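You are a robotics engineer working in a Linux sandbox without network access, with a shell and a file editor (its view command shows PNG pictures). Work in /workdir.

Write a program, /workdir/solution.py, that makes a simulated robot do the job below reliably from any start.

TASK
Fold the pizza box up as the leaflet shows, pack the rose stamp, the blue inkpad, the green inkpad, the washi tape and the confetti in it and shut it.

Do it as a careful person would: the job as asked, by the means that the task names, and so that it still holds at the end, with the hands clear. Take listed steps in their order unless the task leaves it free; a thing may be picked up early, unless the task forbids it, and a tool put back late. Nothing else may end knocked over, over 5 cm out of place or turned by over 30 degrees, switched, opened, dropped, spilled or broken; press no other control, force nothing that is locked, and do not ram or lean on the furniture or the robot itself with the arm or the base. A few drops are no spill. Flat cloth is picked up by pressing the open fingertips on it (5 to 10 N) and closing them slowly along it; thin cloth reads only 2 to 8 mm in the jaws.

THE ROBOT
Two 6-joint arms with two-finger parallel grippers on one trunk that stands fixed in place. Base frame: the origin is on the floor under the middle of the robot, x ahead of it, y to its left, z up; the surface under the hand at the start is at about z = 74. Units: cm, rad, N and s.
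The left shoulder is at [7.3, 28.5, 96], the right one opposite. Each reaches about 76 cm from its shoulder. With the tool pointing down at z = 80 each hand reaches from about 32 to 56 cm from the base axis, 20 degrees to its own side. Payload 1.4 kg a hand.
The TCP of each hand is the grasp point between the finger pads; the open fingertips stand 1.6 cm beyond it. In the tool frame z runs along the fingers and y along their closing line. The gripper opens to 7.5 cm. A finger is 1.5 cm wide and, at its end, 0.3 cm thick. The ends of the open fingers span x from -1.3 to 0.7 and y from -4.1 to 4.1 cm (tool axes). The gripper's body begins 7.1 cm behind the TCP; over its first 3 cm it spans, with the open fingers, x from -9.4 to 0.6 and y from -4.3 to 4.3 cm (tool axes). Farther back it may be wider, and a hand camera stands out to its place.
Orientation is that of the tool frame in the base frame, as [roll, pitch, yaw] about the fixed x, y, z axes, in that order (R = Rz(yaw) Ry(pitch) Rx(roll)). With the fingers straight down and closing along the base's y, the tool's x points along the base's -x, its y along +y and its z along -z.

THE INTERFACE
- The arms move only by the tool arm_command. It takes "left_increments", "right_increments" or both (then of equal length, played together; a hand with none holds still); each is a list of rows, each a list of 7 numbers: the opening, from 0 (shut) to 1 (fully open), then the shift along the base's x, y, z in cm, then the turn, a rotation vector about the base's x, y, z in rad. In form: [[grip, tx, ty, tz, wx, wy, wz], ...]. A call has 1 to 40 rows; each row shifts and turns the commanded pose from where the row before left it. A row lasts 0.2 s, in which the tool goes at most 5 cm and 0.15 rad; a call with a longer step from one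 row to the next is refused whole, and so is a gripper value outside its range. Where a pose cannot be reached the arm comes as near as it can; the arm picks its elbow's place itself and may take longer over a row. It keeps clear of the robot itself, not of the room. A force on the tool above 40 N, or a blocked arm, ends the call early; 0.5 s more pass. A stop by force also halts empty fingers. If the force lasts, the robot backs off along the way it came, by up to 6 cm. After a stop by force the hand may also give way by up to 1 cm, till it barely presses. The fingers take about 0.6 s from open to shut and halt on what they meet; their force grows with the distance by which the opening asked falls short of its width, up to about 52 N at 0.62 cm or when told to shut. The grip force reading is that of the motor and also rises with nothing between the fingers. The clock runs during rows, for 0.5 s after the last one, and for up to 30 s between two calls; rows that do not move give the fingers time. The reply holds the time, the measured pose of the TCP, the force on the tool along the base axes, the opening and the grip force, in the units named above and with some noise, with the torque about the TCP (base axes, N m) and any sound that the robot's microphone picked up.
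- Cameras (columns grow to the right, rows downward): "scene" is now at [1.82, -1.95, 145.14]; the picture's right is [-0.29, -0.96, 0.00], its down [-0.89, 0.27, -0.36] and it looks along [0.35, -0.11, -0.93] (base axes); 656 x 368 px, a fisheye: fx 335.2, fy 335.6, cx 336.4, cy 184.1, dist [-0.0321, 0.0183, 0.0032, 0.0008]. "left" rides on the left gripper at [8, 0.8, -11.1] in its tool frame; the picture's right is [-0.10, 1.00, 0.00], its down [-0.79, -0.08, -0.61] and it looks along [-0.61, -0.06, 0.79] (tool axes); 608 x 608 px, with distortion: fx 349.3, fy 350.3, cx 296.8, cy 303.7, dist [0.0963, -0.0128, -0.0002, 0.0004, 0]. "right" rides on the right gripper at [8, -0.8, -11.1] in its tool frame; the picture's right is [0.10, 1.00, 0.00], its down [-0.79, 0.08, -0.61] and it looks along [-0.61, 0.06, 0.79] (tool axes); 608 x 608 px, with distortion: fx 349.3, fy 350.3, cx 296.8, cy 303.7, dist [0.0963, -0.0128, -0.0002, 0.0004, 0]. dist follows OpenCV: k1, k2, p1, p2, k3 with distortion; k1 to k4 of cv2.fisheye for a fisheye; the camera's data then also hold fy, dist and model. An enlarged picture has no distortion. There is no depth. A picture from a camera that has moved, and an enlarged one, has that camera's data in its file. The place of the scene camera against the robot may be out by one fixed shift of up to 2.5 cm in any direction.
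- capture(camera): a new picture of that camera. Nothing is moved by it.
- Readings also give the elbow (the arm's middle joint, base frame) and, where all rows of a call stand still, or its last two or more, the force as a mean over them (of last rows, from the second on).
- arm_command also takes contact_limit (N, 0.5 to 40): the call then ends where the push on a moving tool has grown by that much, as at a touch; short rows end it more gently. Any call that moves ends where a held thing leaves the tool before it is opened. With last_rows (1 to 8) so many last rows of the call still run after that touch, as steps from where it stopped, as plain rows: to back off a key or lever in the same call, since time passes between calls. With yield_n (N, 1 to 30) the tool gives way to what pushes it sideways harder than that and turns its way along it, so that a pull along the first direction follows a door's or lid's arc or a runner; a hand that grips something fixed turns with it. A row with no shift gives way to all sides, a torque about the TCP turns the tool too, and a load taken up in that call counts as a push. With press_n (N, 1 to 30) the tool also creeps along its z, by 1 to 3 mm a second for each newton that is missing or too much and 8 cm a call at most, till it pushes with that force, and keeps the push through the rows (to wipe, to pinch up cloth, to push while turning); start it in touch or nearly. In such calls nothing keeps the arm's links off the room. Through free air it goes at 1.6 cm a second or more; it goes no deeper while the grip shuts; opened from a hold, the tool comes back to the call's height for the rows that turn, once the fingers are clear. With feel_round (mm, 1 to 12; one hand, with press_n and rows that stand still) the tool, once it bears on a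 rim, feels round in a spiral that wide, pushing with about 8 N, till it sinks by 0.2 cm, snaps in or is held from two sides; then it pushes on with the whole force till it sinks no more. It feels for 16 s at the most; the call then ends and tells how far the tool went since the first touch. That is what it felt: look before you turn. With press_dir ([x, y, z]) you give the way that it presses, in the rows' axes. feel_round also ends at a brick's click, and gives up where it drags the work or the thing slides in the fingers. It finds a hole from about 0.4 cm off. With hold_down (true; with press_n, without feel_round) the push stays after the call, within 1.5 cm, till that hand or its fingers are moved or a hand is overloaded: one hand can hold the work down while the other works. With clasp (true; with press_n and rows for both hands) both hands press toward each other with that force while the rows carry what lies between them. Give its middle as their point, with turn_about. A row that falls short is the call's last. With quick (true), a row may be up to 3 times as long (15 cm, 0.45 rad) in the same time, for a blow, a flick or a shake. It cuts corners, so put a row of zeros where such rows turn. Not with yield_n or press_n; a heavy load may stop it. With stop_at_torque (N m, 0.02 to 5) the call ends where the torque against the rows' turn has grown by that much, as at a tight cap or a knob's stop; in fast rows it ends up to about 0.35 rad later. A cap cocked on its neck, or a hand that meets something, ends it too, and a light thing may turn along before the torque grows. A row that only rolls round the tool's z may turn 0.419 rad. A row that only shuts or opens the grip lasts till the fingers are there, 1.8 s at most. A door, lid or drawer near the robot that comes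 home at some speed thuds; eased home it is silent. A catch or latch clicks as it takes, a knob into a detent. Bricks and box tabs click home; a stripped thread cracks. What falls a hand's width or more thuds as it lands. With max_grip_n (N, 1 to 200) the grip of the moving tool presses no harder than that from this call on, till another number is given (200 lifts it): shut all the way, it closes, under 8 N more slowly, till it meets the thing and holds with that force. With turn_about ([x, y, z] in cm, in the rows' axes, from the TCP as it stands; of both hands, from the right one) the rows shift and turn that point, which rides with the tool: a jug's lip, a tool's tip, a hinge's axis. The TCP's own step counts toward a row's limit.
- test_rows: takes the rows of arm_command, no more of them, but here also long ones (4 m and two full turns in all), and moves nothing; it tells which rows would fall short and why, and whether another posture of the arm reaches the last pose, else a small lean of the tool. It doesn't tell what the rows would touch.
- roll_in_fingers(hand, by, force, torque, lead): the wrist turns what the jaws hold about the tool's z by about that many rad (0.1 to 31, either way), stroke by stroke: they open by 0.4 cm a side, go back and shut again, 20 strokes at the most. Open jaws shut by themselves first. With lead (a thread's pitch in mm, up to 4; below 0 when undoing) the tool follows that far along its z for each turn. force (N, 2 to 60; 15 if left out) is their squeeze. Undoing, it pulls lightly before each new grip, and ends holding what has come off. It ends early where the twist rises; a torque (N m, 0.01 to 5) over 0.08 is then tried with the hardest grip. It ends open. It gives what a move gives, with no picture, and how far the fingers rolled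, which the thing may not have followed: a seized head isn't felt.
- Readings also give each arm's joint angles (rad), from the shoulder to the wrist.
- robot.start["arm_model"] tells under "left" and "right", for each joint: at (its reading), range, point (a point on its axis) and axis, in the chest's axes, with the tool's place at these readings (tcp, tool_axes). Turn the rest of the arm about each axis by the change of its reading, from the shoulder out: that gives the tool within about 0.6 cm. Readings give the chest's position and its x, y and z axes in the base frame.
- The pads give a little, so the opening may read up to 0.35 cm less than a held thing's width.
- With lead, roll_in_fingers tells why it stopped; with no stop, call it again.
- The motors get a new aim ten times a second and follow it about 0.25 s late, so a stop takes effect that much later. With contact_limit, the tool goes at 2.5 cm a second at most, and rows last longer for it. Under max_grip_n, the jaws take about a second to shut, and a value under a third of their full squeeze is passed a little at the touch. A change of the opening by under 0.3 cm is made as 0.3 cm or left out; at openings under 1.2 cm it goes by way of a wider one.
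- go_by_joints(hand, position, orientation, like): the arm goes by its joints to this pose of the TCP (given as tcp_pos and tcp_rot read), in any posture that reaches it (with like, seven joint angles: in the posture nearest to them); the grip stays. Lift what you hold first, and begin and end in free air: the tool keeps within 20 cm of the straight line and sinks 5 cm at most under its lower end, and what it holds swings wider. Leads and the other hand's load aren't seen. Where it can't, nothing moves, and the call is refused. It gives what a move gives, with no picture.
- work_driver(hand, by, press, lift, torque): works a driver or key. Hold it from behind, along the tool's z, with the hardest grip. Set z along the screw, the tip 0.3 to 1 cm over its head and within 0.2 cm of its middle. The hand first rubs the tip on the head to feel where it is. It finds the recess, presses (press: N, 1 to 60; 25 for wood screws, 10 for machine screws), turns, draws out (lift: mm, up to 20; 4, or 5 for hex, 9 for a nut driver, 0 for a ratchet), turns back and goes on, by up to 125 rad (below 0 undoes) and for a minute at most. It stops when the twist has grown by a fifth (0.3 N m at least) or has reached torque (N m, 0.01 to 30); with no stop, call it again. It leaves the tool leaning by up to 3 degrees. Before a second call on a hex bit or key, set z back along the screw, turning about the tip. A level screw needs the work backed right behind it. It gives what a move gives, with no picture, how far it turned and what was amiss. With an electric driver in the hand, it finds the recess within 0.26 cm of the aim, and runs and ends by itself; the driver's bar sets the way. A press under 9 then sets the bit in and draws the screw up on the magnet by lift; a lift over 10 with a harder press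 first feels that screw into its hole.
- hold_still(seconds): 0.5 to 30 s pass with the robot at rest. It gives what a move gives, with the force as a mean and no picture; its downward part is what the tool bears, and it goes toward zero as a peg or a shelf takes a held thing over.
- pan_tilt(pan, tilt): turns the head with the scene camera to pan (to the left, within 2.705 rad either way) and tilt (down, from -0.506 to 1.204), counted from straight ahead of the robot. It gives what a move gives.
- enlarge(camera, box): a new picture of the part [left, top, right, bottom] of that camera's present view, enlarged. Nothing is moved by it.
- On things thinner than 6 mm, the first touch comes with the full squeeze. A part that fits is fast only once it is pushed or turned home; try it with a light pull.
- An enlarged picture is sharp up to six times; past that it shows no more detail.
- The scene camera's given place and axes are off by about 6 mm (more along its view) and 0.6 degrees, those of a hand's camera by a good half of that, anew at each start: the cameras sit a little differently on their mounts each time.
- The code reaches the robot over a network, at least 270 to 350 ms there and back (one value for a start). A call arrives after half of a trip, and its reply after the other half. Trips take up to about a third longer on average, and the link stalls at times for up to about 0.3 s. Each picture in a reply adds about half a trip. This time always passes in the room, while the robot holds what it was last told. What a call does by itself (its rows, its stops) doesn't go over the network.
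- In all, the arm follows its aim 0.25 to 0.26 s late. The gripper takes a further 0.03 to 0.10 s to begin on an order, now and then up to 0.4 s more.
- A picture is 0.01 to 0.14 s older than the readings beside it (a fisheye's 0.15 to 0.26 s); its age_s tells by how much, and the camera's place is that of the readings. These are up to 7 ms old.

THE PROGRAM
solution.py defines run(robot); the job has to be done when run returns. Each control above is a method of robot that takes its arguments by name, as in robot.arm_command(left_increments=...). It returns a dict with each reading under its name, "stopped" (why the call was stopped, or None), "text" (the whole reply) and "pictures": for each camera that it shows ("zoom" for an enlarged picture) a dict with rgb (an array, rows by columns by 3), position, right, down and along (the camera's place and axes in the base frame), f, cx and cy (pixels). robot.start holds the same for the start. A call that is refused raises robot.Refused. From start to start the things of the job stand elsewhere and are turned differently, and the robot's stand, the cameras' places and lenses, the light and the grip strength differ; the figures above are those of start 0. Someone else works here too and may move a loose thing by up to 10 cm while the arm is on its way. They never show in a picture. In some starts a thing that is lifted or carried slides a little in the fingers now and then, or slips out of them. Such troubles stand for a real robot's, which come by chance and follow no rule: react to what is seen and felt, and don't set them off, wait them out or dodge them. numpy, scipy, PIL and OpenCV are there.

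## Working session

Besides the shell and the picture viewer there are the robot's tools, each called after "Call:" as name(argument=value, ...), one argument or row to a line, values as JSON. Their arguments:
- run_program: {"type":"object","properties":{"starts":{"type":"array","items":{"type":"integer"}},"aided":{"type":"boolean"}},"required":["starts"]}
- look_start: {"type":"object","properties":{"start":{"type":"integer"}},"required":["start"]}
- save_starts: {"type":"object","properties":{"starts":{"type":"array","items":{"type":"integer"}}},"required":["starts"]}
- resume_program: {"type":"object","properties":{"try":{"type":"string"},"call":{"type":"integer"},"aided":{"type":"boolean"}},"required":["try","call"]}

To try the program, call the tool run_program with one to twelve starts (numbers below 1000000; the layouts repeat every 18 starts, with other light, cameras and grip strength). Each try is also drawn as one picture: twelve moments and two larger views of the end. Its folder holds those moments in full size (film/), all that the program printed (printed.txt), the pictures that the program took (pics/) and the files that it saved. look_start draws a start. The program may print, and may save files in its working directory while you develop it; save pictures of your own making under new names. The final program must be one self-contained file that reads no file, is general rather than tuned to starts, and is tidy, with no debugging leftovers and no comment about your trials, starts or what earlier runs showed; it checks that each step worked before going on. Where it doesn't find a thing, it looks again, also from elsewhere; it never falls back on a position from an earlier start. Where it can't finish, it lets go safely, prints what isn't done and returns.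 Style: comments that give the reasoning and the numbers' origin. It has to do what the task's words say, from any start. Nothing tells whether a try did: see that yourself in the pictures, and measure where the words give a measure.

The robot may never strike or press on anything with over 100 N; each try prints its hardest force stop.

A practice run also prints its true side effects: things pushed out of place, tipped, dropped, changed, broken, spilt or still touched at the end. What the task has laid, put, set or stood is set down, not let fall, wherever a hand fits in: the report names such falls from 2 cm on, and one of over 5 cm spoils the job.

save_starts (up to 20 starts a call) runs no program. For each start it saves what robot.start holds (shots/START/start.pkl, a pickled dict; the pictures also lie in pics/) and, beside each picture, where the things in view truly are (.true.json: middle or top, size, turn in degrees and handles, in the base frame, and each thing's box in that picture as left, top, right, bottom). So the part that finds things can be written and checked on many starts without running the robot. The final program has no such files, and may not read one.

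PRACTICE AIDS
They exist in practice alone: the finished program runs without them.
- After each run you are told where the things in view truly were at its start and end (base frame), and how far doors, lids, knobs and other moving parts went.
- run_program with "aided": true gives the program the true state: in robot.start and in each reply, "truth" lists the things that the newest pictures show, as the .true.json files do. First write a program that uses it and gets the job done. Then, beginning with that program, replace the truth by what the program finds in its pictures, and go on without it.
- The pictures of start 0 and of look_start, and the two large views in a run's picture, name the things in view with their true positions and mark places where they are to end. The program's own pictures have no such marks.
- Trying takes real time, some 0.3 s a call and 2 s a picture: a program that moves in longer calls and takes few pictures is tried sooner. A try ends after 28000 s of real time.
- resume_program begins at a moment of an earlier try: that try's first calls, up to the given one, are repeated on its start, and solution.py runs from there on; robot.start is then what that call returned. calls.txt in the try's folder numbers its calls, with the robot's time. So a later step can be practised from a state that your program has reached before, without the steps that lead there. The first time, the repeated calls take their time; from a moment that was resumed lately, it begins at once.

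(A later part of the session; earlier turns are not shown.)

```bash
cd /workdir && cat src/i_tray.py
```

```text
# ---------------------------------------------------------------- ears and front wall

def swept(poses):
    """Points on a hand in all these poses."""
    return np.vstack([hand_points(*pose[:3]) for pose in poses])


class Folder(Creaser):
    """Turns the ears in and rolls the front wall over them. One hand pins the light box down meanwhile."""

    def pin(self, hand, spots, headings, force, avoid):
        """Press the shut fingers on one of these spots (u, v) of the flat card. The hand leans
        toward one of these headings (degrees from +u), clear of the points that the other will sweep."""
        def pose(spot, heading, lean, roll):
            away = turn((self.belief.place[2] + math.radians(heading)) * UP)[:, 0]
            R = axes(-cos(lean) * UP - sin(lean) * away, turn(math.radians(roll) * UP) @ away)
            return Pose(in_box(self.belief.place, *spot, CARD + 0.4 * sin(lean)), R, 0.0, -force * UP)

        options = [(spot, heading, lean, roll) for lean in (25, 33, 41) for spot in spots for heading in headings
                   for roll in (90, -90, 45, -45, 0)]
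        card = self.belief.shape().points()
        avoid = np.vstack([avoid, card[card[:, 2] > TABLE + 2]])
        option = self.choose(hand, options, lambda o: [pose(*o), raised(pose(*o), 7)], avoid, enough=0.22)
        self.note("pin", option, LAST_EASE[0])
        self.hover(hand, lambda: raised(pose(*option), 7))
        self.land(hand, pose(*option))
        return pose(*option)

    def turn_ear(self, name, top):
        """Pinch an ear from above and roll the wrist, which folds it nearly flat onto its side wall."""
        su, sv = (-1 if name[-1] == "L" else 1), (-1 if name[-2] == "F" else 1)
        start = max(self.belief.angle(name), 0)

        def pose(angle, side, gap=0.0, ahead=0.0):
            def run(angle):
                return turn(self.belief.place[2] * UP) @ (-su * sin(angle), sv * cos(angle), 0)

            # 1.4 cm of the fingers hold it; their slanted side needs more room at the crease.
            tip = in_box(self.belief.place, su * 8.13, sv * 6.78, 3.7) + (4.3 + 0.3 * side) * run(angle)
            return Pose(tip, axes(-UP, side * run(angle + ahead)), gap)

        def strokes(side, ahead):
            return [pose(start, side, 6, ahead)] + [pose(angle, side) for angle in np.linspace(start + ahead, top, 6)]

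        # Where the wrist's range is short, the jaws come down already turned a little.
        side, ahead = self.choose("left", [(s, a) for a in (0, 12, 24) for s in (-1, 1)], lambda o: strokes(*o))
        self.note("ear", name, side, ahead, LAST_EASE[0])
        spots = [(0, -15)] if sv > 0 else [(-6 * su, -16.5), (-3 * su, -16.5)]
        headings = (-90, -110, -70) if sv > 0 else (-73, -55, -90) if su < 0 else (-143, -160, -125)
        pinned = self.pin("right", spots, headings, 12, swept(strokes(side, ahead)))
        self.hover("left", lambda: raised(pose(start, side, 6, ahead), 6))
        start = max(self.belief.angle(name), 0)
        self.move("left", raised(pose(start, side, 6, ahead), 3), pose(start, side, 6, ahead), step=2)
        self.move("left", pose(start + ahead, side), hold=4)
        self.belief.expect(name, start, 10)
        if not 0.07 < self.posture["left"].gap < 0.5:
            raise Trouble("the jaws missed the ear")
        self.belief.expect(name, 90, 15)
        self.move("left", *[pose(angle, side)._replace(moment=su * sv * (10 + angle / 8) * UP)
                            for angle in np.linspace(start + ahead + 10, top, 9)], hold=1)
        self.note("rolled")
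        self.move("left", *[pose(angle, side) for angle in np.linspace(top - 10, 90, 4)])
        self.move("left", pose(90, side, 3.5), hold=2)
        self.move("left", raised(pose(90, side, 3.5), 7))
        self.belief.expect(name, 89, 6)
        self.belief.loosen(0.5, 2)
        self.park("left")
        self.take_off("right", pinned)

    def fold_ear(self, name):
        for tries in range(5):
            if self.belief.angle(name) > 78:
                return
            try:
                self.settle()
                self.turn_ear(name, 168 + min(tries, 2))
            except Trouble as trouble:
                self.recover(trouble)
            self.inspect()
        raise GiveUp(f"the {name} doesn't stay in")

    @staticmethod
    def on_front(wall, roll, far):
        """In the front's section: a point this far along the outer face of the inner wall, when the
        front wall is up by one angle and the two creases of its top have rolled by another."""
        return along_panels((5.17, wall), (0.58, roll / 2), (far, roll / 2), off=-CARD / 2)

    def front_style(self, strokes):
        """The right hand's lean for some strokes at the front, and the points that it sweeps in them."""
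        style = self.choose("right", [(1, lean) for lean in (0, 10, 20, 30)],
                            lambda style: strokes(Section(self.belief.place, "front", *style)), enough=0.2)
        self.note("front", style, LAST_EASE[0])
        return style, swept(strokes(Section(self.belief.place, "front", *style)))

    def lift_front(self):
        """Raise the 11 cm long front. It is too wide to be spanned, so one finger pushes against
        its cut edge and lifts that by friction. A first short lift leaves the edge off the table,
        where the pad takes a better hold."""
        def at_edge(cut, wall, roll, depth, tilt, push):
            x, z = self.on_front(wall, roll, 5.09) - depth * ray(max(90 + tilt, wall + roll))
            return cut.jaws(tilt, 3, outer=(x, max(z, 0.05)), on_outer=(push, 0))

        def on_table(x, push):
            return cut.jaws(-8, 3, outer=(x, 0.05), on_outer=(push, -3))

        def engage():
            self.move("right", on_table(-12, 0), on_table(-10.84, 7), step=0.7, hold=1)
            off = cut.fingers(self.pose("right"), 3)[1][0] + 10.84
            self.note("edge", off)
            if abs(off) > 1.3:
                raise Trouble("the finger didn't catch the front's edge")
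            cut.origin += off * cut.plane[0]

        def strokes(cut):
            return [at_edge(cut, *stage) for stage in (
                (1, 4, 0, -8, 4), (8, 18, 0.2, -6, 4), (20, 26, 0.2, -8, 3), (40, 28, 0.6, -18, 1.5),
                (60, 28, 0.9, -28, 1.5), (78, 28, 1.0, -35, 1.5))]

        style, sweep = self.front_style(strokes)
        pinned = self.pin("left", [(-2.5, 0.8), (-2.5, -0.5)], (90, 105, 75), 20, sweep)
        self.hover("right", lambda: Section(self.belief.place, "front", *style).jaws(-8, 3, outer=(-12.3, 6)))
        cut = Section(self.belief.place, "front", *style)
        self.land("right", cut.jaws(-8, 3, outer=(-12.3, 0), on_outer=(0, -4)))
        engage()
        self.move("right", *[at_edge(cut, *stage) for stage in ((1, 2, 0, -8, 4), (5, 8, 0, -6, 4), (1, 2, 0, -8, 3))], step=0.6)
        self.move("right", cut.jaws(-8, 3, outer=(-12.3, 0.5)), step=1.5)
        engage()
        self.belief.expect("front", 30, 14)
        self.belief.expect("top", 5, 6)
        self.move("right", *strokes(cut), step=1)
        self.note("front up")
        self.move("right", at_edge(cut, 50, 22, 0.7, -30, 0), at_edge(cut, 30, 10, 0.5, -35, 0), cut.jaws(-40, 3, outer=(-13, 8)))
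        self.belief.loosen(0.5, 2)
        self.park("right")
        self.take_off("left", pinned)

    def wrench(self, cut, wall, roll, stand_off=0.0):
        """The upper finger pushes the inner wall on, 1 cm from its edge, while the lower one backs the
        front wall. With the upper one standing off, the lower one pushes that wall itself.
        The hand lies no flatter than 30 degrees, or it would meet the table."""
        push = np.interp(wall + roll, (50, 100, 130), (0, 1, 3)) * face(wall + roll) * (stand_off == 0)
        upper = self.on_front(wall, roll, 4.1) - stand_off * face(wall + roll)
        behind = 0.1 if stand_off else np.interp(roll, (125, 150), (0.7, 0.3))
        lower = along_panels((np.interp(roll, (75, 100, 150), (3.8, 3.6, 2.0)), wall), off=-behind)
        x, z = upper - lower
        tilt = -min(math.degrees(math.atan2(z, x)), 60)
        across = face(90 + tilt)
        upper = upper - 0.3 * across * max(0, across @ face(wall + roll))
        return cut.jaws(tilt, np.clip(across @ (upper - lower), 1, WIDE), inner=upper, on_inner=push)

    FRONT_WAY = ((26, 0), (40, 10), (55, 15), (70, 18), (85, 22), (86, 55), (86, 75), (86, 100), (86, 125), (87, 150))

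    def hold_side(self, avoid):
        """The left hand holds the near side wall upright and presses it on the table. That steadies
        the box, and gives the front wall something to stop against."""
        def strokes(cut, depth):
            return [self.astride(cut, 90, 0, CARD, depth, shut=True)]

        styles = [(1, lean, shift, tilt) for lean in (12, 24, 33) for shift in (2, 3.2) for tilt in (-12,)]
        cut, depth, _ = self.take_edge("sideL", strokes, styles, avoid)
        upright, = strokes(cut, depth)
        self.move("left", upright, hold=2)
        self.belief.expect("sideL", 90, 3)
        self.see("left")
        self.move("left", upright._replace(force=-12 * UP), hold=1)
        return cut, 0, depth

    def roll_front(self, press):
        """Stand the front wall up, roll the inner wall over the ears and lock it in the bottom."""
        belief = self.belief

        def strokes(cut):
            return [self.wrench(cut, *stage) for stage in self.FRONT_WAY[1::2]] + [cut.jaws(3, 2, inner=(0.7, 1.4))]

        def cut():
            return Section(belief.place, "front", *style)

        def state():
            return belief.angle("front"), np.clip(belief.angle("top") + belief.angle("inner"), 0, 150)

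        def ready():
            pose = self.wrench(cut(), *state(), stand_off=1.0)
            return pose._replace(tip=pose.tip - 4 * pose.R[:, 2])

        style, sweep = self.front_style(strokes)
        held = self.hold_side(sweep)
        self.hover("right", ready)
        wall, roll = state()
        way = [(max(w, wall), max(r, roll)) for w, r in self.FRONT_WAY if r > roll or w > wall]
        if roll > 45:  # pressed on now, the inner wall would drag the ears along and come down on them
            way = [(w, roll, 1.0) for w in (65, 80, 93) if w > wall] + [(w, r) for w, r in way if r > roll]
        for name, angle in (("front", 62), ("top", 50), ("inner", 50)):
            belief.expect(name, angle, 18)
        self.move("right", *[self.wrench(cut(), *stage) for stage in [(wall, roll, 1.0)] + way], step=1.1)
        self.lock_front(cut(), press)
        self.release(*held)

    def lock_front(self, cut, press):
        """Squeeze the inner wall upright, let its tabs sink into their slots and press them home."""
        # The tabs have to be scraped along the bottom, which takes a hard squeeze low down.
        self.move("right", cut.span((2.3, 1.4), (-0.3, 1.4), on_inner=(-2, -press)), step=1, hold=2, squeeze=45)
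        self.move("right", cut.jaws(2, 0.74, inner=(0.66, 1.4), shut=True), hold=5)
        self.note("shut", self.posture["right"].gap)
        if not 0.55 < self.posture["right"].gap < 0.95:  # the double wall is 0.74 cm thick
            raise Trouble("the inner wall doesn't go down")
        # The squeeze holds the tabs up, and let go at once they would skid out over the slots' rim.
        # So the inner finger goes on leaning on the wall, and strokes it downward, as the jaws open.
        finger, _ = cut.fingers(self.pose("right"), 0.72)
        leaning = cut.jaws(3, 1.8, inner=finger, on_inner=(-4, -5))
        self.move("right", leaning._replace(gap=0), hold=1)
        self.move("right", leaning, hold=6)
        self.note("leaning")
        self.move("right", cut.jaws(2, 2.4, inner=finger + (0.8, -0.3)), cut.jaws(-10, 2.4, inner=(1.4, 4.2)),
                  raised(self.saddle(cut, 0), 0.7), step=1.5, squeeze=40)
        for force in (4, 8, 12):
            if self.heard.count("click") < 2:
                self.move("right", self.saddle(cut, force), step=0.5, hold=2)
                self.note("press", force, self.heard)
        self.move("right", self.saddle(cut, 0), cut.jaws(-45, 2.2, inner=(-1, 6.3)), cut.jaws(-45, 2.2, inner=(-5, 7.5)), step=2.5)

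    @staticmethod
    def saddle(cut, force):
        """The tilted, slightly open jaws sit on the front wall's top like a V and press it down."""
        return cut.jaws(-40, 2.2, inner=(1.1, 4.8), on_inner=(0, -force))

    LOCKED = {"front": 89.5, "top": 84, "inner": 96, "earFL": 89.5, "earFR": 89.5, "sideL": 89, "sideR": 89}

    def fold_front(self):
        """Work on the front till the tabs have clicked and the wall is seen to stand by itself."""
        belief = self.belief
        for tries in range(10):
            self.note("front is", belief.angles[1:4], self.heard)
            try:
                if belief.angle("front") < 84:
                    self.settle()
                self.heard = ""
                if belief.angle("front") < 22:
                    self.lift_front()
                else:
                    self.roll_front(4 + min(tries, 5))
            except Trouble as trouble:
                self.recover(trouble)
            if "click" in self.heard:
                for name, angle in self.LOCKED.items():
                    belief.expect(name, angle, 2)
            self.inspect()
            if belief.angle("front") >= 84:  # only the inner wall, standing on its tabs, holds it so
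                if "click" in self.heard:
                    return belief.fix(self.LOCKED)
                belief.expect("top", 72, 2)
                belief.expect("inner", 104, 2)
        raise GiveUp("the front wall doesn't lock")
```

```bash
cd /workdir && cat src/k_goods.py
```

```text
# ---------------------------------------------------------------- the goods

# Sizes in cm: width, height, how far down from the top its colour reaches, and the hole of a ring.
# Its colour is a direction from white (degrees, give or take) and a range of distances in the plane
# of log(red / green) and log(blue / green), with the table's colour taken as grey.
Good = namedtuple("Good", "name square width height coloured hole hue give strength")
GOODS = (
    Good("rose stamp", True, 4.0, 2.0, 2.0, 0.0, -59, 19, (0.1, 0.4)),
    Good("blue inkpad", True, 3.2, 1.9, 1.0, 0.0, 122, 26, (0.12, 2.0)),
    Good("green inkpad", True, 3.2, 1.9, 1.0, 0.0, -150, 22, (0.15, 2.0)),
    Good("washi tape", False, 4.2, 1.8, 1.8, 2.7, 17, 15, (0.18, 0.72)),
    Good("confetti", False, 3.6, 2.0, 0.8, 0.0, -83, 16, (0.3, 1.2)),
)
WHITE = 0.08

# Where one of the goods stands: the middle of its underside, and its turn (rad).
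Sighting = namedtuple("Sighting", "foot yaw score")


def footprint(good, yaw=0.0, width=None):
    """Points round one of the goods, from its middle."""
    angles = np.arange(24) * math.pi / 12
    ring = np.c_[np.cos(angles), np.sin(angles), np.zeros(24)]
    if good.square:
        ring /= np.abs(ring).max(1, keepdims=True)
    return ring @ turn(yaw * UP).T * (width or good.width) / 2


def good_points(good, sighting):
    """Points on the top and round the waist of one of the goods."""
    ring = sighting.foot + footprint(good, sighting.yaw)
    top = np.vstack([ring, (ring[::3] + sighting.foot) / 2, sighting.foot]) + good.height * UP
    return np.vstack([top, ring + good.height / 2 * UP])


def likeness(good, tone):
    """From 0 to 1, how much these colours, as shares of the table's, are that of one of the goods."""
    red, green, blue = np.moveaxis(np.log(tone + 0.02), -1, 0)
    tint = (red - green - WHITE + 1j * (blue - green)) * np.exp(-1j * math.radians(good.hue))
    low, high = good.strength
    margins = ((good.give - np.abs(np.angle(tint, deg=True))) / 6, (np.abs(tint) - low) / 0.05, (high - np.abs(tint)) / 0.08)
    return np.clip(0.5 + np.minimum.reduce(margins), 0, 1)


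def find_good(good, view, table, shape, middle, reach, cell):
    """Look for one of the goods within some reach of a point on the level on which it may stand.

    The picture is laid flat on the level of its top. The best place is where its outline, with the
    sides that this camera sees, holds most of its colour and has least of it round about."""
    steps = np.arange(-reach - 4, reach + 4.01, cell)
    top = np.asarray(middle) + good.height * UP
    grid = top + corners(steps, steps, (0,))
    pixels = view.project(grid).reshape(len(steps), -1, 2)
    open_to_view = (shape.hits(view.p, grid).min(1) > -0.3) & (table.lookup(table.inside, grid) > 1)
    shown = view.shows(pixels) & open_to_view.reshape(len(steps), -1)
    flat = cv2.remap(cv2.GaussianBlur(view.rgb, (0, 0), 0.8), pixels.astype(np.float32), None, cv2.INTER_LINEAR)
    like = (likeness(good, flat / table.colour(view)) * shown).astype(np.float32)
    half = int(4 / cell)

    def stencil(points):
        rays = points - view.p
        level = (view.p + rays * (top[2] - view.p[2]) / rays[:, 2:] - top)[:, 1::-1] / cell + half
        hull = cv2.convexHull(np.round(8 * level + 3.5).astype(np.int32))
        return cv2.resize(cv2.fillConvexPoly(np.zeros((16 * half + 8,) * 2, np.float32), hull, 1), (2 * half + 1,) * 2,
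                          interpolation=cv2.INTER_AREA)

    def prism(yaw, width):
        ring = top + footprint(good, yaw, width)
        return stencil(np.vstack([ring, ring - good.coloured * UP]))

    def mean_in(mask):
        """What is hidden counts for nothing, but a glimpse can't stand for the whole."""
        seen = cv2.filter2D(shown.astype(np.float32), -1, mask, borderType=cv2.BORDER_CONSTANT)
        return cv2.filter2D(like, -1, mask, borderType=cv2.BORDER_CONSTANT) / np.maximum(seen, 0.7 * mask.sum())

    best = Sighting(None, 0.0, -np.inf)
    for yaw in np.radians(np.arange(0, 90, 30 * cell)) if good.square else [0.0]:
        body = prism(yaw, good.width) - (stencil(top + footprint(good, 0, good.hole)) if good.hole else 0)
        score = (mean_in(body) - mean_in(prism(yaw, good.width + 1.4) - body))[half:-half, half:-half]
        row, column = np.unravel_index(score.argmax(), score.shape)
        if score.max() > best.score:
            best = Sighting(middle + np.array([steps[half + row], steps[half + column], 0]), yaw, float(score.max()))
    return best


class Packer(Closer):
    """Sets the goods down in the box, side by side."""

    # For each of the goods: its place (u, v), and whether the jaws close along u there. So laid out
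    # they are 1 cm or more apart and from the wings and flap, and each has room for the fingers.
    BERTHS = dict(zip(GOODS, ((-0.3, 3.0, True), (-4.9, 2.5, False), (-4.9, -2.3, False), (0.6, -2.4, True), (4.8, 1.2, False))))
    CARRY = 6.8  # the walls are 5.2 cm high
    FOUND = 0.3  # the goods score 0.5 to 0.95, the pink shirt and all else under 0.25

    def __init__(self, robot):
        super().__init__(robot)
        self.stock = {}

    def in_frame(self, points):
        """The u and v of these points."""
        return ((points - in_box(self.belief.place, 0, 0)) @ turn(self.belief.place[2] * UP))[..., :2]

    def is_inside(self, points, margin=0.0):
        """Whether all these points lie over the box's bottom, so far from its side walls and front."""
        u, v = self.in_frame(np.atleast_2d(points)).T
        return (np.abs(u) < 8.05 - margin).all() and (v > margin - 6.4).all() and (v < 7).all()

    def on_floor(self, point):
        """The point under another on the box's bottom, on the tray or on the table."""
        on_tray = self.table.lookup(self.table.free, [point])[0] < -1
        return np.array([*point[:2], TABLE + (CARD if self.is_inside(point) else TRAY_FLOOR if on_tray else 0)])

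    def sight(self, good, view, near, reach):
        """Find one of the goods roughly, then to a millimetre; None if it isn't there."""
        shape = self.belief.shape()
        rough = find_good(good, view, self.table, shape, self.on_floor(near), reach, CELL)
        found = find_good(good, view, self.table, shape, self.on_floor(rough.foot), 1.2, 0.1)
        return found if found.score > self.FOUND else None

    def take_stock(self):
        """Look from the head for all the goods, and then more closely."""
        self.inspect()
        view, middle = self.overview(), np.array([45.0, 0, TABLE])
        rough = {good: find_good(good, view, self.table, self.belief.shape(), middle, 42, CELL) for good in GOODS}
        rough = {good: found.foot for good, found in rough.items() if found.score > self.FOUND - 0.1}
        view = self.close_up(np.vstack([foot + corners((-8, 8), (-8, 8), (0,)) for foot in [middle, *rough.values()]]))
        self.belief.camera(view, "scene", self.posture)
        self.stock = {good: found for good, foot in rough.items() if (found := self.sight(good, view, foot, 1))}
        self.note("stock", *[(good.name[:5], found.foot[:2], found.score) for good, found in self.stock.items()])

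    def seek(self, good):
        """The box may hide a thing from the head, so the hands look round it and into it."""
        for hand, roll in (("right", 0), ("left", 0), ("right", 70), ("left", -70), ("right", -70), ("left", 70)):
            self.look_round(hand, roll)
            view = self.picture(hand)
            self.belief.camera(view, hand, self.posture)
            found = self.sight(good, view, in_box(self.belief.place, 0, 0), 30)
            self.park(hand)
            if found:
                self.stock[good] = found
                return
        raise Trouble(f"the {good.name} is not to be seen")

    def is_packed(self, good, margin):
        found = self.stock.get(good)
        return found is not None and self.is_inside(found.foot + footprint(good, found.yaw), margin)

    @staticmethod
    def beside(foot, heading, lean, gap, height=0.4):
        """The fingers' ends are on both sides of a thing, so far over its foot. The camera's side
        points to a heading (rad), and the hand leans that way."""
        camera = turn(heading * UP)[:, 0]
        tip = foot + (height + 0.6 * abs(sin(lean))) * UP - 0.6 * sin(lean) * camera
        return Pose(tip, axes(-cos(lean) * UP - sin(lean) * camera, camera), gap)

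    def plan(self, good):
        """The hand and its lean, its heading at the pick, and its place (u, v) and heading in the box."""
        place, found = self.belief.place, self.stock[good]
        others = np.vstack([NOTHING] + [good_points(*entry) for entry in self.stock.items() if entry[0] != good])
        card = self.belief.shape().points()
        near = np.vstack([others, card[card[:, 2] > TABLE + 1.5]])
        self.clutter = self.table.points[self.table.points[:, 2] > TABLE + 3]

        def ease(hand, foot, heading, lean, slack):
            pose = self.beside(foot, heading, lean, good.width + slack)
            return min(self.ease(hand, [pose, raised(pose, self.CARRY)]), clearance(*pose[:3], near) / 5)

        @lru_cache(maxsize=None)
        def pick(hand, lean):
            headings = found.yaw + np.radians(np.arange(0, 360, 90 if good.square else 30))
            return max((ease(hand, found.foot, heading, lean, 2), heading) for heading in headings)

        def free(spot):
            ring = in_box(place, *spot) + footprint(good, place[2], good.width + 1)
            polygon = ring[:, :2].astype(np.float32)
            return self.is_inside(ring, 0.5) and all(cv2.pointPolygonTest(polygon, tuple(p), False) < 0 for p in others[:, :2])

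        *berth, along_u = self.BERTHS[good]
        spots = sorted(berth + corners(*[np.arange(-15, 16) * 0.7] * 2, (0,))[:, :2], key=lambda s: np.linalg.norm(s - berth))
        ways = ((90, -90), (0, 180))[::1 if along_u else -1]
        options = [(hand, lean, spot, math.radians(heading)) for headings in ways for spot in list(filter(free, spots))[:20] or [berth]
                   for lean in (0, -12, 12, -24, 24, -32, 32) for hand in HANDS[::-1] for heading in headings]
        hand, lean, spot, heading = first_good(options, lambda o: min(
            pick(*o[:2])[0] / 2, ease(o[0], in_box(place, *o[2], CARD), place[2] + o[3], o[1], 0.8)), 0.04)
        self.clutter = np.vstack([self.clutter, others])
        self.note("plan", good.name, hand, lean, spot, math.degrees(heading), pick(hand, lean), LAST_EASE[0])
        return hand, lean, pick(hand, lean)[1], spot, heading

    def pick_up(self, good, hand, lean, heading):
        """Look at one of the goods from just above, feel for the level on which it stands, and lift it."""
        def pose(found, gap, height):
            spin = (found.yaw - heading + math.pi / 4) % (math.pi / 2) - math.pi / 4 if good.square else 0
            return self.beside(found.foot, heading + spin, lean, gap, height)

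        def sight():
            view.p, view.R = camera
            self.belief.camera(view, hand, postures)
            found = self.sight(good, view, self.stock[good].foot, 4)
            if found is None or np.linalg.norm(found.foot - self.stock[good].foot) > 3:
                raise Trouble(f"the {good.name} is no longer where it was")
            self.note("sight", found.foot - self.stock[good].foot, math.degrees(found.yaw), found.score)
            return found

        wide = good.width + 2
        self.travel(hand, pose(self.stock[good], WIDE, 6), squeeze=40)
        self.trim(hand)
        view = self.picture(hand)
        camera, postures = (view.p, view.R), dict(self.posture)
        found = sight()
        self.move(hand, pose(found, wide, 3.4), step=2)
        self.land(hand, pose(found, wide, 0)._replace(force=-4 * UP))
        self.move(hand, pose(found, wide, 0.5))
        found = sight()  # the same picture tells more now that its height is known
        self.move(hand, pose(found, wide, 0.4), hold=1)
        gap = self.grip(hand, 0, 15, hold=6)
        self.note("grip", gap)
        if gap < 1.5:
            raise Trouble(f"the jaws missed the {good.name}")
        self.carrying = True
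        self.move(hand, pose(found, 0, 1.4), pose(found, 0, 0.4 + self.CARRY), step=2)

    def put_down(self, good, hand, lean, spot, heading):
        """Carry the thing over the walls, lower it till the bottom bears it and only then let go."""
        def pose(gap, height):
            return self.beside(in_box(self.belief.place, *spot, CARD), self.belief.place[2] + heading, lean, gap, height)

        self.hover(hand, lambda: pose(0, 0.4 + self.CARRY), squeeze=15)
        width = self.posture[hand].gap
        if width < 1.5:
            raise Trouble(f"the {good.name} has slipped out")
        self.move(hand, pose(0, 1.6), step=1.5)
        self.move(hand, pose(0, 0.4)._replace(force=-2 * UP), step=0.4, hold=1)
        off = self.pose(hand).tip - pose(0, 0.4).tip
        self.note("down", off, width)
        if off[2] > 1.2:
            raise Trouble(f"the {good.name} has come down on something")
        self.carrying = False
        self.move(hand, pose(0, 0.3 + off[2]))
        self.move(hand, pose(width + 0.9, 0.3 + off[2]), hold=4)
        self.move(hand, pose(width + 0.9, 0.4 + self.CARRY), step=2)
        self.belief.loosen(0.3, 1)

    def pack(self):
        """Pack the goods in their order, looking each time at where they all are."""
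        self.survey()
        tries = dict.fromkeys(GOODS, 0)
        while True:
            self.take_stock()
            # One that lies in the way of a wing or the flap is moved, but that isn't worth many tries.
            good = next((good for good in GOODS if not self.is_packed(good, 0.5 if tries[good] < 3 else -0.5)), None)
            if good is None:
                self.clutter = self.table.points
                return
            tries[good] += 1
            if tries[good] > 8:
                raise GiveUp(f"the {good.name} can't be packed")
            try:
                self.settle(*self.NEAR_GOODS)
                if good not in self.stock:
                    self.seek(good)
                hand, lean, heading, *berth = self.plan(good)
                self.pick_up(good, hand, lean, heading)
                self.put_down(good, hand, lean, *berth)
            except Trouble as trouble:
                self.carrying = False
                self.recover(trouble)
```

```bash
cd /workdir && cat src/a_base.py src/b_box.py devlib.py x4.py lib.py
```

```text
import math
import re
from collections import namedtuple
from functools import lru_cache

import cv2
import numpy as np
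from scipy import ndimage
from scipy.spatial import ConvexHull, cKDTree
from scipy.spatial.transform import Rotation

UP = np.array([0.0, 0.0, 1.0])
HANDS = ("left", "right")
TABLE = 74.0
TRAY_FLOOR, TRAY_RIM, GOODS_TOP = 0.4, 1.2, 2.4  # heights over the table
OPEN = 7.5  # the jaws' full opening
TIP = 1.6  # from the TCP to the fingers' ends


class Trouble(Exception):
    """A step did not go as planned; the caller backs off, looks and tries again."""


class Lost(Trouble):
    """The box is not where it was believed to be."""


class GiveUp(Exception):
    """A step has used up its tries."""


# ---------------------------------------------------------------- geometry

def unit(v):
    v = np.asarray(v, float)
    return v / np.maximum(np.linalg.norm(v, axis=-1, keepdims=True), 1e-12)


def cross(a, b):
    return np.array([a[1] * b[2] - a[2] * b[1], a[2] * b[0] - a[0] * b[2], a[0] * b[1] - a[1] * b[0]])


def dots(a, b):
    return (a * b).sum(-1)


def sin(degrees):
    return math.sin(math.radians(degrees))


def cos(degrees):
    return math.cos(math.radians(degrees))


def turn(vector):
    """Rotation matrix of a rotation vector."""
    return cv2.Rodrigues(np.asarray(vector, float))[0]


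def turn_of(matrix):
    """Rotation vector of a rotation matrix."""
    return Rotation.from_matrix(matrix).as_rotvec()


def angle_about(axis, a, b):
    """The angle (rad) about an axis that takes direction a to direction b."""
    return math.atan2(axis @ cross(a, b), a @ b - (axis @ a) * (axis @ b))


def axes(z, x):
    """Tool axes with the fingers along z and the camera side as near to x as can be."""
    z = unit(z)
    x = unit(np.asarray(x, float) - z * np.dot(x, z))
    return np.column_stack([x, cross(z, x), z])


def corners(xs, ys, zs):
    return np.array([(x, y, z) for x in xs for y in ys for z in zs], float)


def hand_parts(gap):
    """Convex parts of a hand in tool axes, from the fingers' ends: two fingers, housing, wrist, camera.

    The sizes are those of the robot's description; the fingers' taper (2.6 cm thick and 7.5 cm
    deep at their root, straight on the camera's side) is as the hand cameras show it."""
    parts = [np.vstack([corners((-0.7, 0.5), (s * gap / 2, s * (gap / 2 + 0.3)), (0,)),
                        corners((-6.8, 0.7), (s * gap / 2, s * (gap / 2 + 2.6)), (-7.9,))]) for s in (-1, 1)]
    half = max(4.6, gap / 2 + 2.6)
    return parts + [corners((-9.4, 1.0), (-half, half), (-7.9, -12.0)), corners((-8.0, -0.5), (-3.5, 3.5), (-12.0, -23.0)),
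                    corners((1.0, 10.5), (-2.2, 2.2), (-11.5, -15.5))]


@lru_cache(maxsize=None)
def hand_faces(gap):
    return [ConvexHull(part).equations for part in hand_parts(gap)]


def clearance(tip, R, gap, points):
    """About how far a hand is from the nearest of these points; negative if one is inside it."""
    local = (points - tip) @ R
    return min((local @ faces[:, :3].T + faces[:, 3]).max(1).min() for faces in hand_faces(round(gap * 2) / 2))


def hand_points(tip, R, gap):
    """Points on a hand's parts: their corners and the thirds between them."""
    return tip + np.vstack([((2 * part[:, None] + part) / 3).reshape(-1, 3) for part in hand_parts(gap)]) @ R.T


class Chain:
    """Kinematics of one arm, from robot.start["arm_model"], for the point between the fingers' ends."""

    # Link masses (kg) of a light arm of this size; they only shape the sag that Belief learns.
    MASS = np.array([0.15, 1.24, 0.85, 0.46, 0.35, 0.55])

    def __init__(self, start, hand):
        model = start["arm_model"][hand]
        used = [i for i, (low, high) in enumerate(model["range"]) if high > low]
        chest, chest_axes = np.array(start["chest position"], float), np.array(start["chest axes"], float)
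        self.at = np.array(model["at"])[used]
        self.low, self.high = np.array(model["range"])[used].T
        self.points = np.array(model["point"])[used] @ chest_axes + chest
        self.dirs = unit(np.array(model["axis"])[used] @ chest_axes)
        u, _, vt = np.linalg.svd((np.array(model["tool_axes"]) @ chest_axes).T)
        self.tool = u @ vt
        self.tip = np.array(model["tcp"]) @ chest_axes + chest + TIP * self.tool[:, 2]
        p, a = self.points, self.dirs
        self.wrist = p[5] + a[5] * ((p[4] - p[5]) @ a[5])  # where the last two axes meet
        self.upper, self.fore = p[2] - p[1], p[3] - p[2]
        self.bend = angle_about(a[2], self.upper, self.fore)
        self.handed = np.sign(a[4] @ cross(a[3], a[5]))
        self.low[2] = self.at[2] - self.bend + 0.15  # short of the stretched elbow, which is singular

    def forward(self, q):
        """The tip, the tool axes, and each joint's point and axis at the joint angles q."""
        R, t = np.eye(3), np.zeros(3)
        points, dirs = np.empty((6, 3)), np.empty((6, 3))
        for i in range(6):
            points[i], dirs[i] = R @ self.points[i] + t, R @ self.dirs[i]
            step = turn(dirs[i] * (q[i] - self.at[i]))
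            R, t = step @ R, step @ (t - points[i]) + points[i]
        return R @ self.tip + t, R @ self.tool, points, dirs

    def inverse(self, tip, R):
        """Joint angles (elbow up) for a pose; they lie beyond the ranges where it can't be reached.

        The wrist lies in the plane of the three pitch joints, which fixes the first joint; the
        tool's axis then fixes the wrist's joints, and the law of cosines the elbow."""
        p, a = self.points, self.dirs
        change = R @ self.tool.T
        wrist = tip + change @ (self.wrist - self.tip)
        swing = angle_about(a[0], self.wrist - p[0], wrist - p[0])
        back = turn(-swing * a[0])
        wrist, change = p[0] + back @ (wrist - p[0]), back @ change
        roll_axis = change @ a[5]
        pitch = angle_about(a[3], a[4], self.handed * cross(a[3], roll_axis))
        pitched = turn(pitch * a[3])
        yaw = angle_about(a[4], a[5], pitched.T @ roll_axis)
        x = self.tool[:, 0]
        roll = angle_about(a[5], x, turn(-yaw * a[4]) @ pitched.T @ change @ x)
        span = wrist + pitched @ (p[3] - self.wrist) - p[1]
        upper, fore = self.upper @ self.upper, self.fore @ self.fore
        cosine = (span @ span - upper - fore) / (2 * math.sqrt(upper * fore))
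        elbow = (math.acos(max(cosine, -1)) if cosine < 1 else 1 - cosine) - self.bend
        shoulder = angle_about(a[1], self.upper + turn(elbow * a[2]) @ self.fore, span)
        q = self.at + [swing, shoulder, elbow, pitch - shoulder - elbow, yaw, roll]
        middle = (self.low + self.high) / 2
        return middle + (q - middle + math.pi) % (2 * math.pi) - math.pi

    def room(self, q):
        """How far (rad) the nearest joint is from the end of its range; negative beyond it."""
        return float(np.minimum(q - self.low, self.high - q).min())

    def weight(self, q):
        """The torque (N m) of the arm's own weight on each joint."""
        _, R, p, a = self.forward(q)
        middles = np.vstack([p[0], (p[1:5] + p[2:6]) / 2, p[5] + 3 * R[:, 2]])
        return np.array([a[i] @ cross(self.MASS[i:] @ (middles[i:] - p[i]), -0.0981 * UP) for i in range(6)])


# ---------------------------------------------------------------- the blank

# The blank, in its own frame: u across (right side at +u), v from the front wall toward the lid,
# origin under the middle of the bottom. Each panel: parent, a point on its crease, the crease's
# axis (a positive angle folds it up and in) and its outline as it lies flat.
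CARD = 0.16
RIM_STEP = 0.5  # between the points by which an outline is compared with a picture


def _both(half):
    return half + [(-u, v) for u, v in reversed(half)]


def _panels():
    panels = {
        "bottom": (None, None, None, _both([(8.13, -7.06), (8.13, 7.06)])),
        "front": ("bottom", (0, -7.06), (-1, 0), _both([(8.2, -12.3), (8.2, -7.06)])),
        "top": ("front", (0, -12.23), (-1, 0), _both([(7.9, -12.81), (7.9, -12.23)])),
        "inner": ("top", (0, -12.81), (-1, 0), _both(
            [(2.7, -17.9), (2.95, -18.17), (6.05, -18.17), (6.3, -17.9), (7.6, -17.9), (7.88, -12.81)])),
        "back": ("bottom", (0, 7.06), (1, 0), _both([(8.15, 7.06), (8.15, 12.3)])),
        "lid": ("back", (0, 12.2), (1, 0), _both([(7.78, 12.2), (7.78, 25.5)])),
        "flap": ("lid", (0, 25.4), (1, 0), _both([(7.3, 25.4), (6.1, 29.95)])),
    }
    for s, name in ((-1, "L"), (1, "R")):
        def mirrored(points):
            return [(s * u, v) for u, v in points][::s]
        panels["side" + name] = ("bottom", (s * 8.13, 0), (0, -s), mirrored(
            [(8.13, -6.88), (13.3, -6.88), (13.3, 6.88), (8.13, 6.88)]))
        ear = [(8.4, 6.78), (13.15, 6.78), (13.15, 10.75), (12.15, 12.75), (8.4, 12.75)]
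        panels["earB" + name] = ("side" + name, (0, 6.78), (1, 0), mirrored(ear))
        panels["earF" + name] = ("side" + name, (0, -6.78), (-1, 0), mirrored([(u, -v) for u, v in ear[::-1]]))
        panels["wing" + name] = ("lid", (s * 7.66, 0), (0, -s), mirrored(
            [(7.66, 12.85), (8.55, 13.0), (9.45, 13.55), (10.35, 14.5), (11.25, 15.85), (12.15, 17.6),
             (12.15, 23.3), (7.66, 25.0)]))
    return panels


PANELS = _panels()
NAMES = list(PANELS)
INDEX = {name: k for k, name in enumerate(NAMES)}
OUTLINES = [np.array(PANELS[name][3], np.float32) for name in NAMES]


def _carried():
    """CARRIED[k, j]: panel k turns with the crease of panel j."""
    carried = np.zeros((len(NAMES), len(NAMES)))
    for k, name in enumerate(NAMES[1:], 1):
        carried[k] = carried[INDEX[PANELS[name][0]]]
        carried[k, k] = 1
    return carried


def _sides(outline):
    """Each side of an anticlockwise outline: its start, its run and its outward direction."""
    run = np.roll(outline, -1, 0) - outline
    return outline, run, unit(run[:, ::-1] * (1, -1))


def _rim():
    """Points along all outlines: panel, place, outward direction, and whether the edge is a cut one."""
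    rim = []
    for k, name in enumerate(NAMES):
        kin = [OUTLINES[INDEX[n]] for n in NAMES if PANELS[n][0] == name or n == PANELS[name][0]]
        for start, run, out in zip(*_sides(OUTLINES[k])):
            count = int(np.linalg.norm(run) / RIM_STEP)
            for point in start + run * (np.arange(count)[:, None] + 0.5) / max(count, 1):
                cut = all(cv2.pointPolygonTest(o, tuple(point + 0.1 * out), False) < 0 for o in kin)
                rim.append((k, [*point, CARD / 2], [*out, 0.0], cut))
    return [np.array(column) for column in zip(*rim)]


CARRIED = _carried()
HULLS = [_sides(cv2.convexHull(outline)[:, 0]) for outline in OUTLINES]
RIM_PANEL, RIM_POINT, RIM_OUT, RIM_CUT = _rim()
PIVOTS = np.array([[*(PANELS[name][1] or (0, 0)), CARD / 2] for name in NAMES])
CREASES = np.array([[*(PANELS[name][2] or (0, 0)), 0.0] for name in NAMES])


class Shape:
    """The blank at a place (x, y, yaw in rad) with its creases at given angles (degrees, as NAMES).

    R[k] and t[k] take the flat points of panel k to the base frame."""

    def __init__(self, place, angles):
        self.R, self.t = np.empty((len(NAMES), 3, 3)), np.empty((len(NAMES), 3))
        self.R[0], self.t[0] = turn(place[2] * UP), (place[0], place[1], TABLE)
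        for k, name in enumerate(NAMES[1:], 1):
            parent = INDEX[PANELS[name][0]]
            fold = turn(math.radians(angles[k]) * CREASES[k])
            self.R[k] = self.R[parent] @ fold
            self.t[k] = self.R[parent] @ (PIVOTS[k] - fold @ PIVOTS[k]) + self.t[parent]

    def outline(self, k):
        return np.c_[OUTLINES[k], np.full(len(OUTLINES[k]), CARD / 2)] @ self.R[k].T + self.t[k]

    def rim(self):
        """The rim's points, with their outward directions and their panels' normals."""
        R = self.R[RIM_PANEL]
        return (np.einsum("nij,nj->ni", R, RIM_POINT) + self.t[RIM_PANEL],
                np.einsum("nij,nj->ni", R, RIM_OUT), R[:, :, 2])

    def points(self):
        """Points all over the card: the rim, and the rim drawn in toward each panel's middle."""
        rim = self.rim()[0]
        middles = np.array([self.outline(k).mean(0) for k in range(len(NAMES))])[RIM_PANEL]
        return np.vstack([rim[::2], ((rim + middles) / 2)[::4]])

    def hits(self, eye, points):
        """For each line of sight and panel, how far behind the point it meets that panel (inf: nowhere)."""
        rays = points - eye
        length = np.linalg.norm(rays, axis=1)
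        behind = np.full((len(points), len(NAMES)), np.inf)
        for k, (start, _, out) in enumerate(HULLS):
            origin, local = (eye - self.t[k]) @ self.R[k], rays @ self.R[k]
            share = (CARD / 2 - origin[2]) / np.where(np.abs(local[:, 2]) < 1e-6, 1e-6, local[:, 2])
            spot = origin[:2] + share[:, None] * local[:, :2]
            inside = (share > 0) & (spot @ out.T <= dots(start, out)).all(1)
            behind[inside, k] = ((share - 1) * length)[inside]
        return behind


import pickle,time,sys,glob
np.set_printoptions(precision=2,suppress=True,linewidth=200)
TN={'left side':'sideL','right side':'sideR','left front ear':'earFL','right front ear':'earFR','left back ear':'earBL','right back ear':'earBR','front wall':'front','wall top':'top','inner wall':'inner','back wall':'back','lid':'lid','lid flap':'flap','left lid wing':'wingL','right lid wing':'wingR'}
def truth(r): return {t['name'].replace('pizza box ',''):t for t in r.get('truth',[])}
def tangles(r): return {TN[n]:t['now'] for n,t in truth(r).items() if n in TN}
def tplace(r):
    b=truth(r).get('pizza box'); return None if b is None else np.array([*b['centre'][:2],np.radians(b['yaw'])])
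def overlay(view,shape,edges=True):
    im=np.ascontiguousarray(view.rgb[:,:,::-1]).copy(); im[view.hidden>0]//=2
    e=Edges(view)
    if edges: im[e.place[:,1].astype(int),e.place[:,0].astype(int)]=(255,120,0)
    panel,point,across,along,contrast=expected_edges(shape,view)
    for q,c in zip(view.project(point),contrast): cv2.circle(im,tuple((q*16).astype(int).tolist()),26,(0,255,0) if c==1 else (0,255,255) if c>0 else (255,255,255),-1,cv2.LINE_AA,4)
    return im
def sheet(ims,cols=3,size=608,out='w/m.png'):
    ims=[cv2.resize(i,None,fx=size/max(i.shape[:2]),fy=size/max(i.shape[:2]),interpolation=cv2.INTER_AREA) for i in ims]
    H=max(i.shape[0] for i in ims);W=max(i.shape[1] for i in ims); cols=min(cols,len(ims)); M=np.zeros((-(-len(ims)//cols)*H,cols*W,3),np.uint8)
    for k,i in enumerate(ims): M[k//cols*H:k//cols*H+i.shape[0],k%cols*W:k%cols*W+i.shape[1]]=i
    cv2.imwrite(out,M)
def label(im,t): cv2.putText(im,t,(4,im.shape[0]-8),0,.6,(0,255,255),2); return im
def _f(x):
    if isinstance(x,(float,np.floating)): return f'{x:.2f}'.rstrip('0').rstrip('.')
    if isinstance(x,(np.ndarray,list,tuple)): return '['+' '.join(_f(y) for y in x)+']'
    return str(x)
LAST={}
def _note(s,*what):
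    T=tangles(s.reply); LAST.update(T); p=tplace(s.reply)
    print(f"{s.reply['time']:.0f}/{NCALL[0]}",' '.join(_f(w) for w in what),'|',' '.join(f'{k}={a:.0f}' for k,a in LAST.items() if k in FOCUS),'' if p is None else _f(np.round(p*[1,1,57.3],1))+' z'+_f(float(truth(s.reply)['pizza box']['centre'][2])))
FOCUS=set()
Creaser.note=_note
_pic=Eyes.picture
def _picture(s,camera):
    rb=s.robot; cap=rb.capture
    class W:
        def capture(_,**k):
            r=cap(**k); s.reply=dict(s.reply,truth=r.get('truth',[])); return r
    s.robot=W()
    try: return _pic(s,camera)
    finally: s.robot=rb
Eyes.picture=_picture
_cu=Eyes.close_up
def _close_up(s,pts):
    rb=s.robot
    class W:
        def enlarge(_,**k):
            r=rb.enlarge(**k); s.reply=dict(s.reply,truth=r.get('truth',[])); return r
    s.robot=W()
    try: return _cu(s,pts)
    finally: s.robot=rb
Eyes.close_up=_close_up
_see=Belief.see; SEES=[]
def _bsee(b,view,camera,post,*a):
    prior=(b.x.copy(),b.P.copy(),b.angles.copy(),b.doubt.copy(),dict(b.last_posture)); raw=(view.p.copy(),view.R.copy())
    ok=_see(b,view,camera,post,*a); j=JOB[0]; T=tangles(j.reply); p=tplace(j.reply)
    err={k:round(b.angle(k)-a) for k,a in T.items() if abs(b.angle(k)-a)>5}
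    n=len(SEES); SEES.append(1)
    if not ok or err or VERBOSE: print(f'   see#{n} {camera} {ok} {_f(np.round(b.fit))}',err or '', '' if p is None else _f(np.round((b.place-p)*[1,1,57.3],1)))
    cv2.imwrite(f'see{n:03d}.jpg',label(overlay(view,b.shape()),f'{n} {camera} {ok}'),[cv2.IMWRITE_JPEG_QUALITY,80])
    pickle.dump(dict(prior=prior,raw=raw,view={k:v for k,v in view.__dict__.items() if k not in('rgb','hidden')},png=cv2.imencode('.png',view.rgb)[1],camera=camera,post={h:tuple(q) for h,q in post.items()},angles=T,place=p),open(f'see{n:03d}.pkl','wb'))
    return ok
_play=Arms.play
def _dplay(s,tracks,*a,**k):
    try: return _play(s,tracks,*a,**k)
    except Trouble as t:
        import inspect as I
        h=list(tracks)[0]
        print('  STOP in',' < '.join(f'{f.function}:{f.lineno}' for f in I.stack()[1:5]),'rows',len(tracks[h]),'tip',_f(s.pose(h).tip),'z',_f(s.pose(h).R[:,2]),'F',s.reply[h+'_contact_force'],'q',_f(s.posture[h].q),'call',NCALL[0],[l[:200] for l in s.reply['text'].splitlines() if 'reach' in l])
        raise
Arms.play=_dplay
NCALL=[0]
class Counted:
    def __init__(s,rb): s.rb=rb; s.start=rb.start; s.Refused=rb.Refused
    def __getattr__(s,n):
        f=getattr(s.rb,n)
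        def g(**k): NCALL[0]+=1; return f(**k)
        return g
JOB=[]; VERBOSE=False
_print=print
def devjob(robot,cls):
    global print
    log=open('log.txt','w',buffering=1)
    def print(*a): _print(*a,file=log)
    Belief.see=_bsee; j=cls(Counted(robot)); JOB.append(j)
    pickle.dump({k:v for k,v in robot.start.items() if k!='pictures'},open('start.pkl','wb')); return j
_inspect=Eyes.inspect
def _dinspect(s,*a):
    _inspect(s,*a); b=s.belief
    pickle.dump(dict(belief=(b.x,b.P,b.angles,b.doubt,b.last_posture),arms=(s.bias,s.aim,s.sent,s.slip,s.gap),heard=s.heard,fixed=b.fixed,extra={k:getattr(s,k) for k in getattr(s,'KEEP',())}),open(f'ck{NCALL[0]}.pkl','wb'))
Eyes.inspect=_dinspect
def resumed(robot,cls,run,call,see=None):
    robot.start={**pickle.load(open(f'/workdir/runs/{run}/start.pkl','rb')),**robot.start}
    j=devjob(robot,cls); b=j.belief; NCALL[0]=call; j.fingers_seen=dict.fromkeys(HANDS,3)
    if see is None:
        d=pickle.load(open(f'/workdir/runs/{run}/ck{call}.pkl','rb')); b.x,b.P,b.angles,b.doubt,b.last_posture=d['belief']; j.bias,j.aim,j.sent,j.slip,j.gap=d['arms']; j.heard=d['heard']; b.fixed=d.get('fixed',b.fixed)
        for k,v in d['extra'].items(): setattr(j,k,v)
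    else: b.x,b.P,b.angles,b.doubt,b.last_posture=pickle.load(open(f'/workdir/runs/{run}/see{see:03d}.pkl','rb'))['prior']
    j.table=Table(j.overview(),b.shape()); j.clutter=j.table.points; j.inspect(); return j
def guarded(f):
    def run(robot):
        import traceback
        try: f(robot)
        except Exception: print(traceback.format_exc())
    return run
def snap(j,name,cam='scene'):
    v=j.close_up(j.belief.shape().points()) if cam=='scene' else j.picture(cam)
    cv2.imwrite(f'snap_{name}.jpg',label(np.ascontiguousarray(v.rgb[:,:,::-1]),name))
@guarded
def run(robot):
    j=resumed(robot,Job,'075_start13',595); j.belief.fix(j.LOCKED)
    FOCUS.update({'back','lid','flap','wingL','wingR'})
    tuck=j.tuck_flap; n=[0]
    def tuck_flap(lag):
        n[0]+=1
        if n[0]==1: j.move('left',j.on_top(84),step=.7); j.move("right", j.at_front(-7, 12), step=2); j.note('sabotaged')
        elif n[0]==2: raise Trouble('dev')
        else: tuck(lag)
    j.tuck_flap=tuck_flap
    j.shut(); snap(j,'shut')
import glob as _g
for _p in sorted(_g.glob('/workdir/src/*.py'))+['/workdir/devlib.py']: exec(compile(open(_p).read(),_p,'exec'))
fm=_f
def resee(f,prep=None,share=.55):
    import os
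    d=pickle.load(open(f,'rb')); st=pickle.load(open(os.path.dirname(f)+'/start.pkl','rb'))
    b=Belief({h:Chain(st,h) for h in HANDS}); b.x,b.P,b.angles,b.doubt,b.last_posture=d['prior']
    v=View.__new__(View); v.__dict__=dict(d['view']); v.rgb=cv2.imdecode(d['png'],1); v.hidden=np.zeros(v.rgb.shape[:2],np.uint8); v.p,v.R=d['raw']
    if prep: prep(b,d)
    t=time.process_time(); ok=b.see(v,d['camera'],{h:Posture(*q) for h,q in d['post'].items()},share); t=time.process_time()-t
    return ok,b,v,d,{k:round(b.angle(k)-a,1) for k,a in d['angles'].items() if abs(b.angle(k)-a)>2.5},t
```

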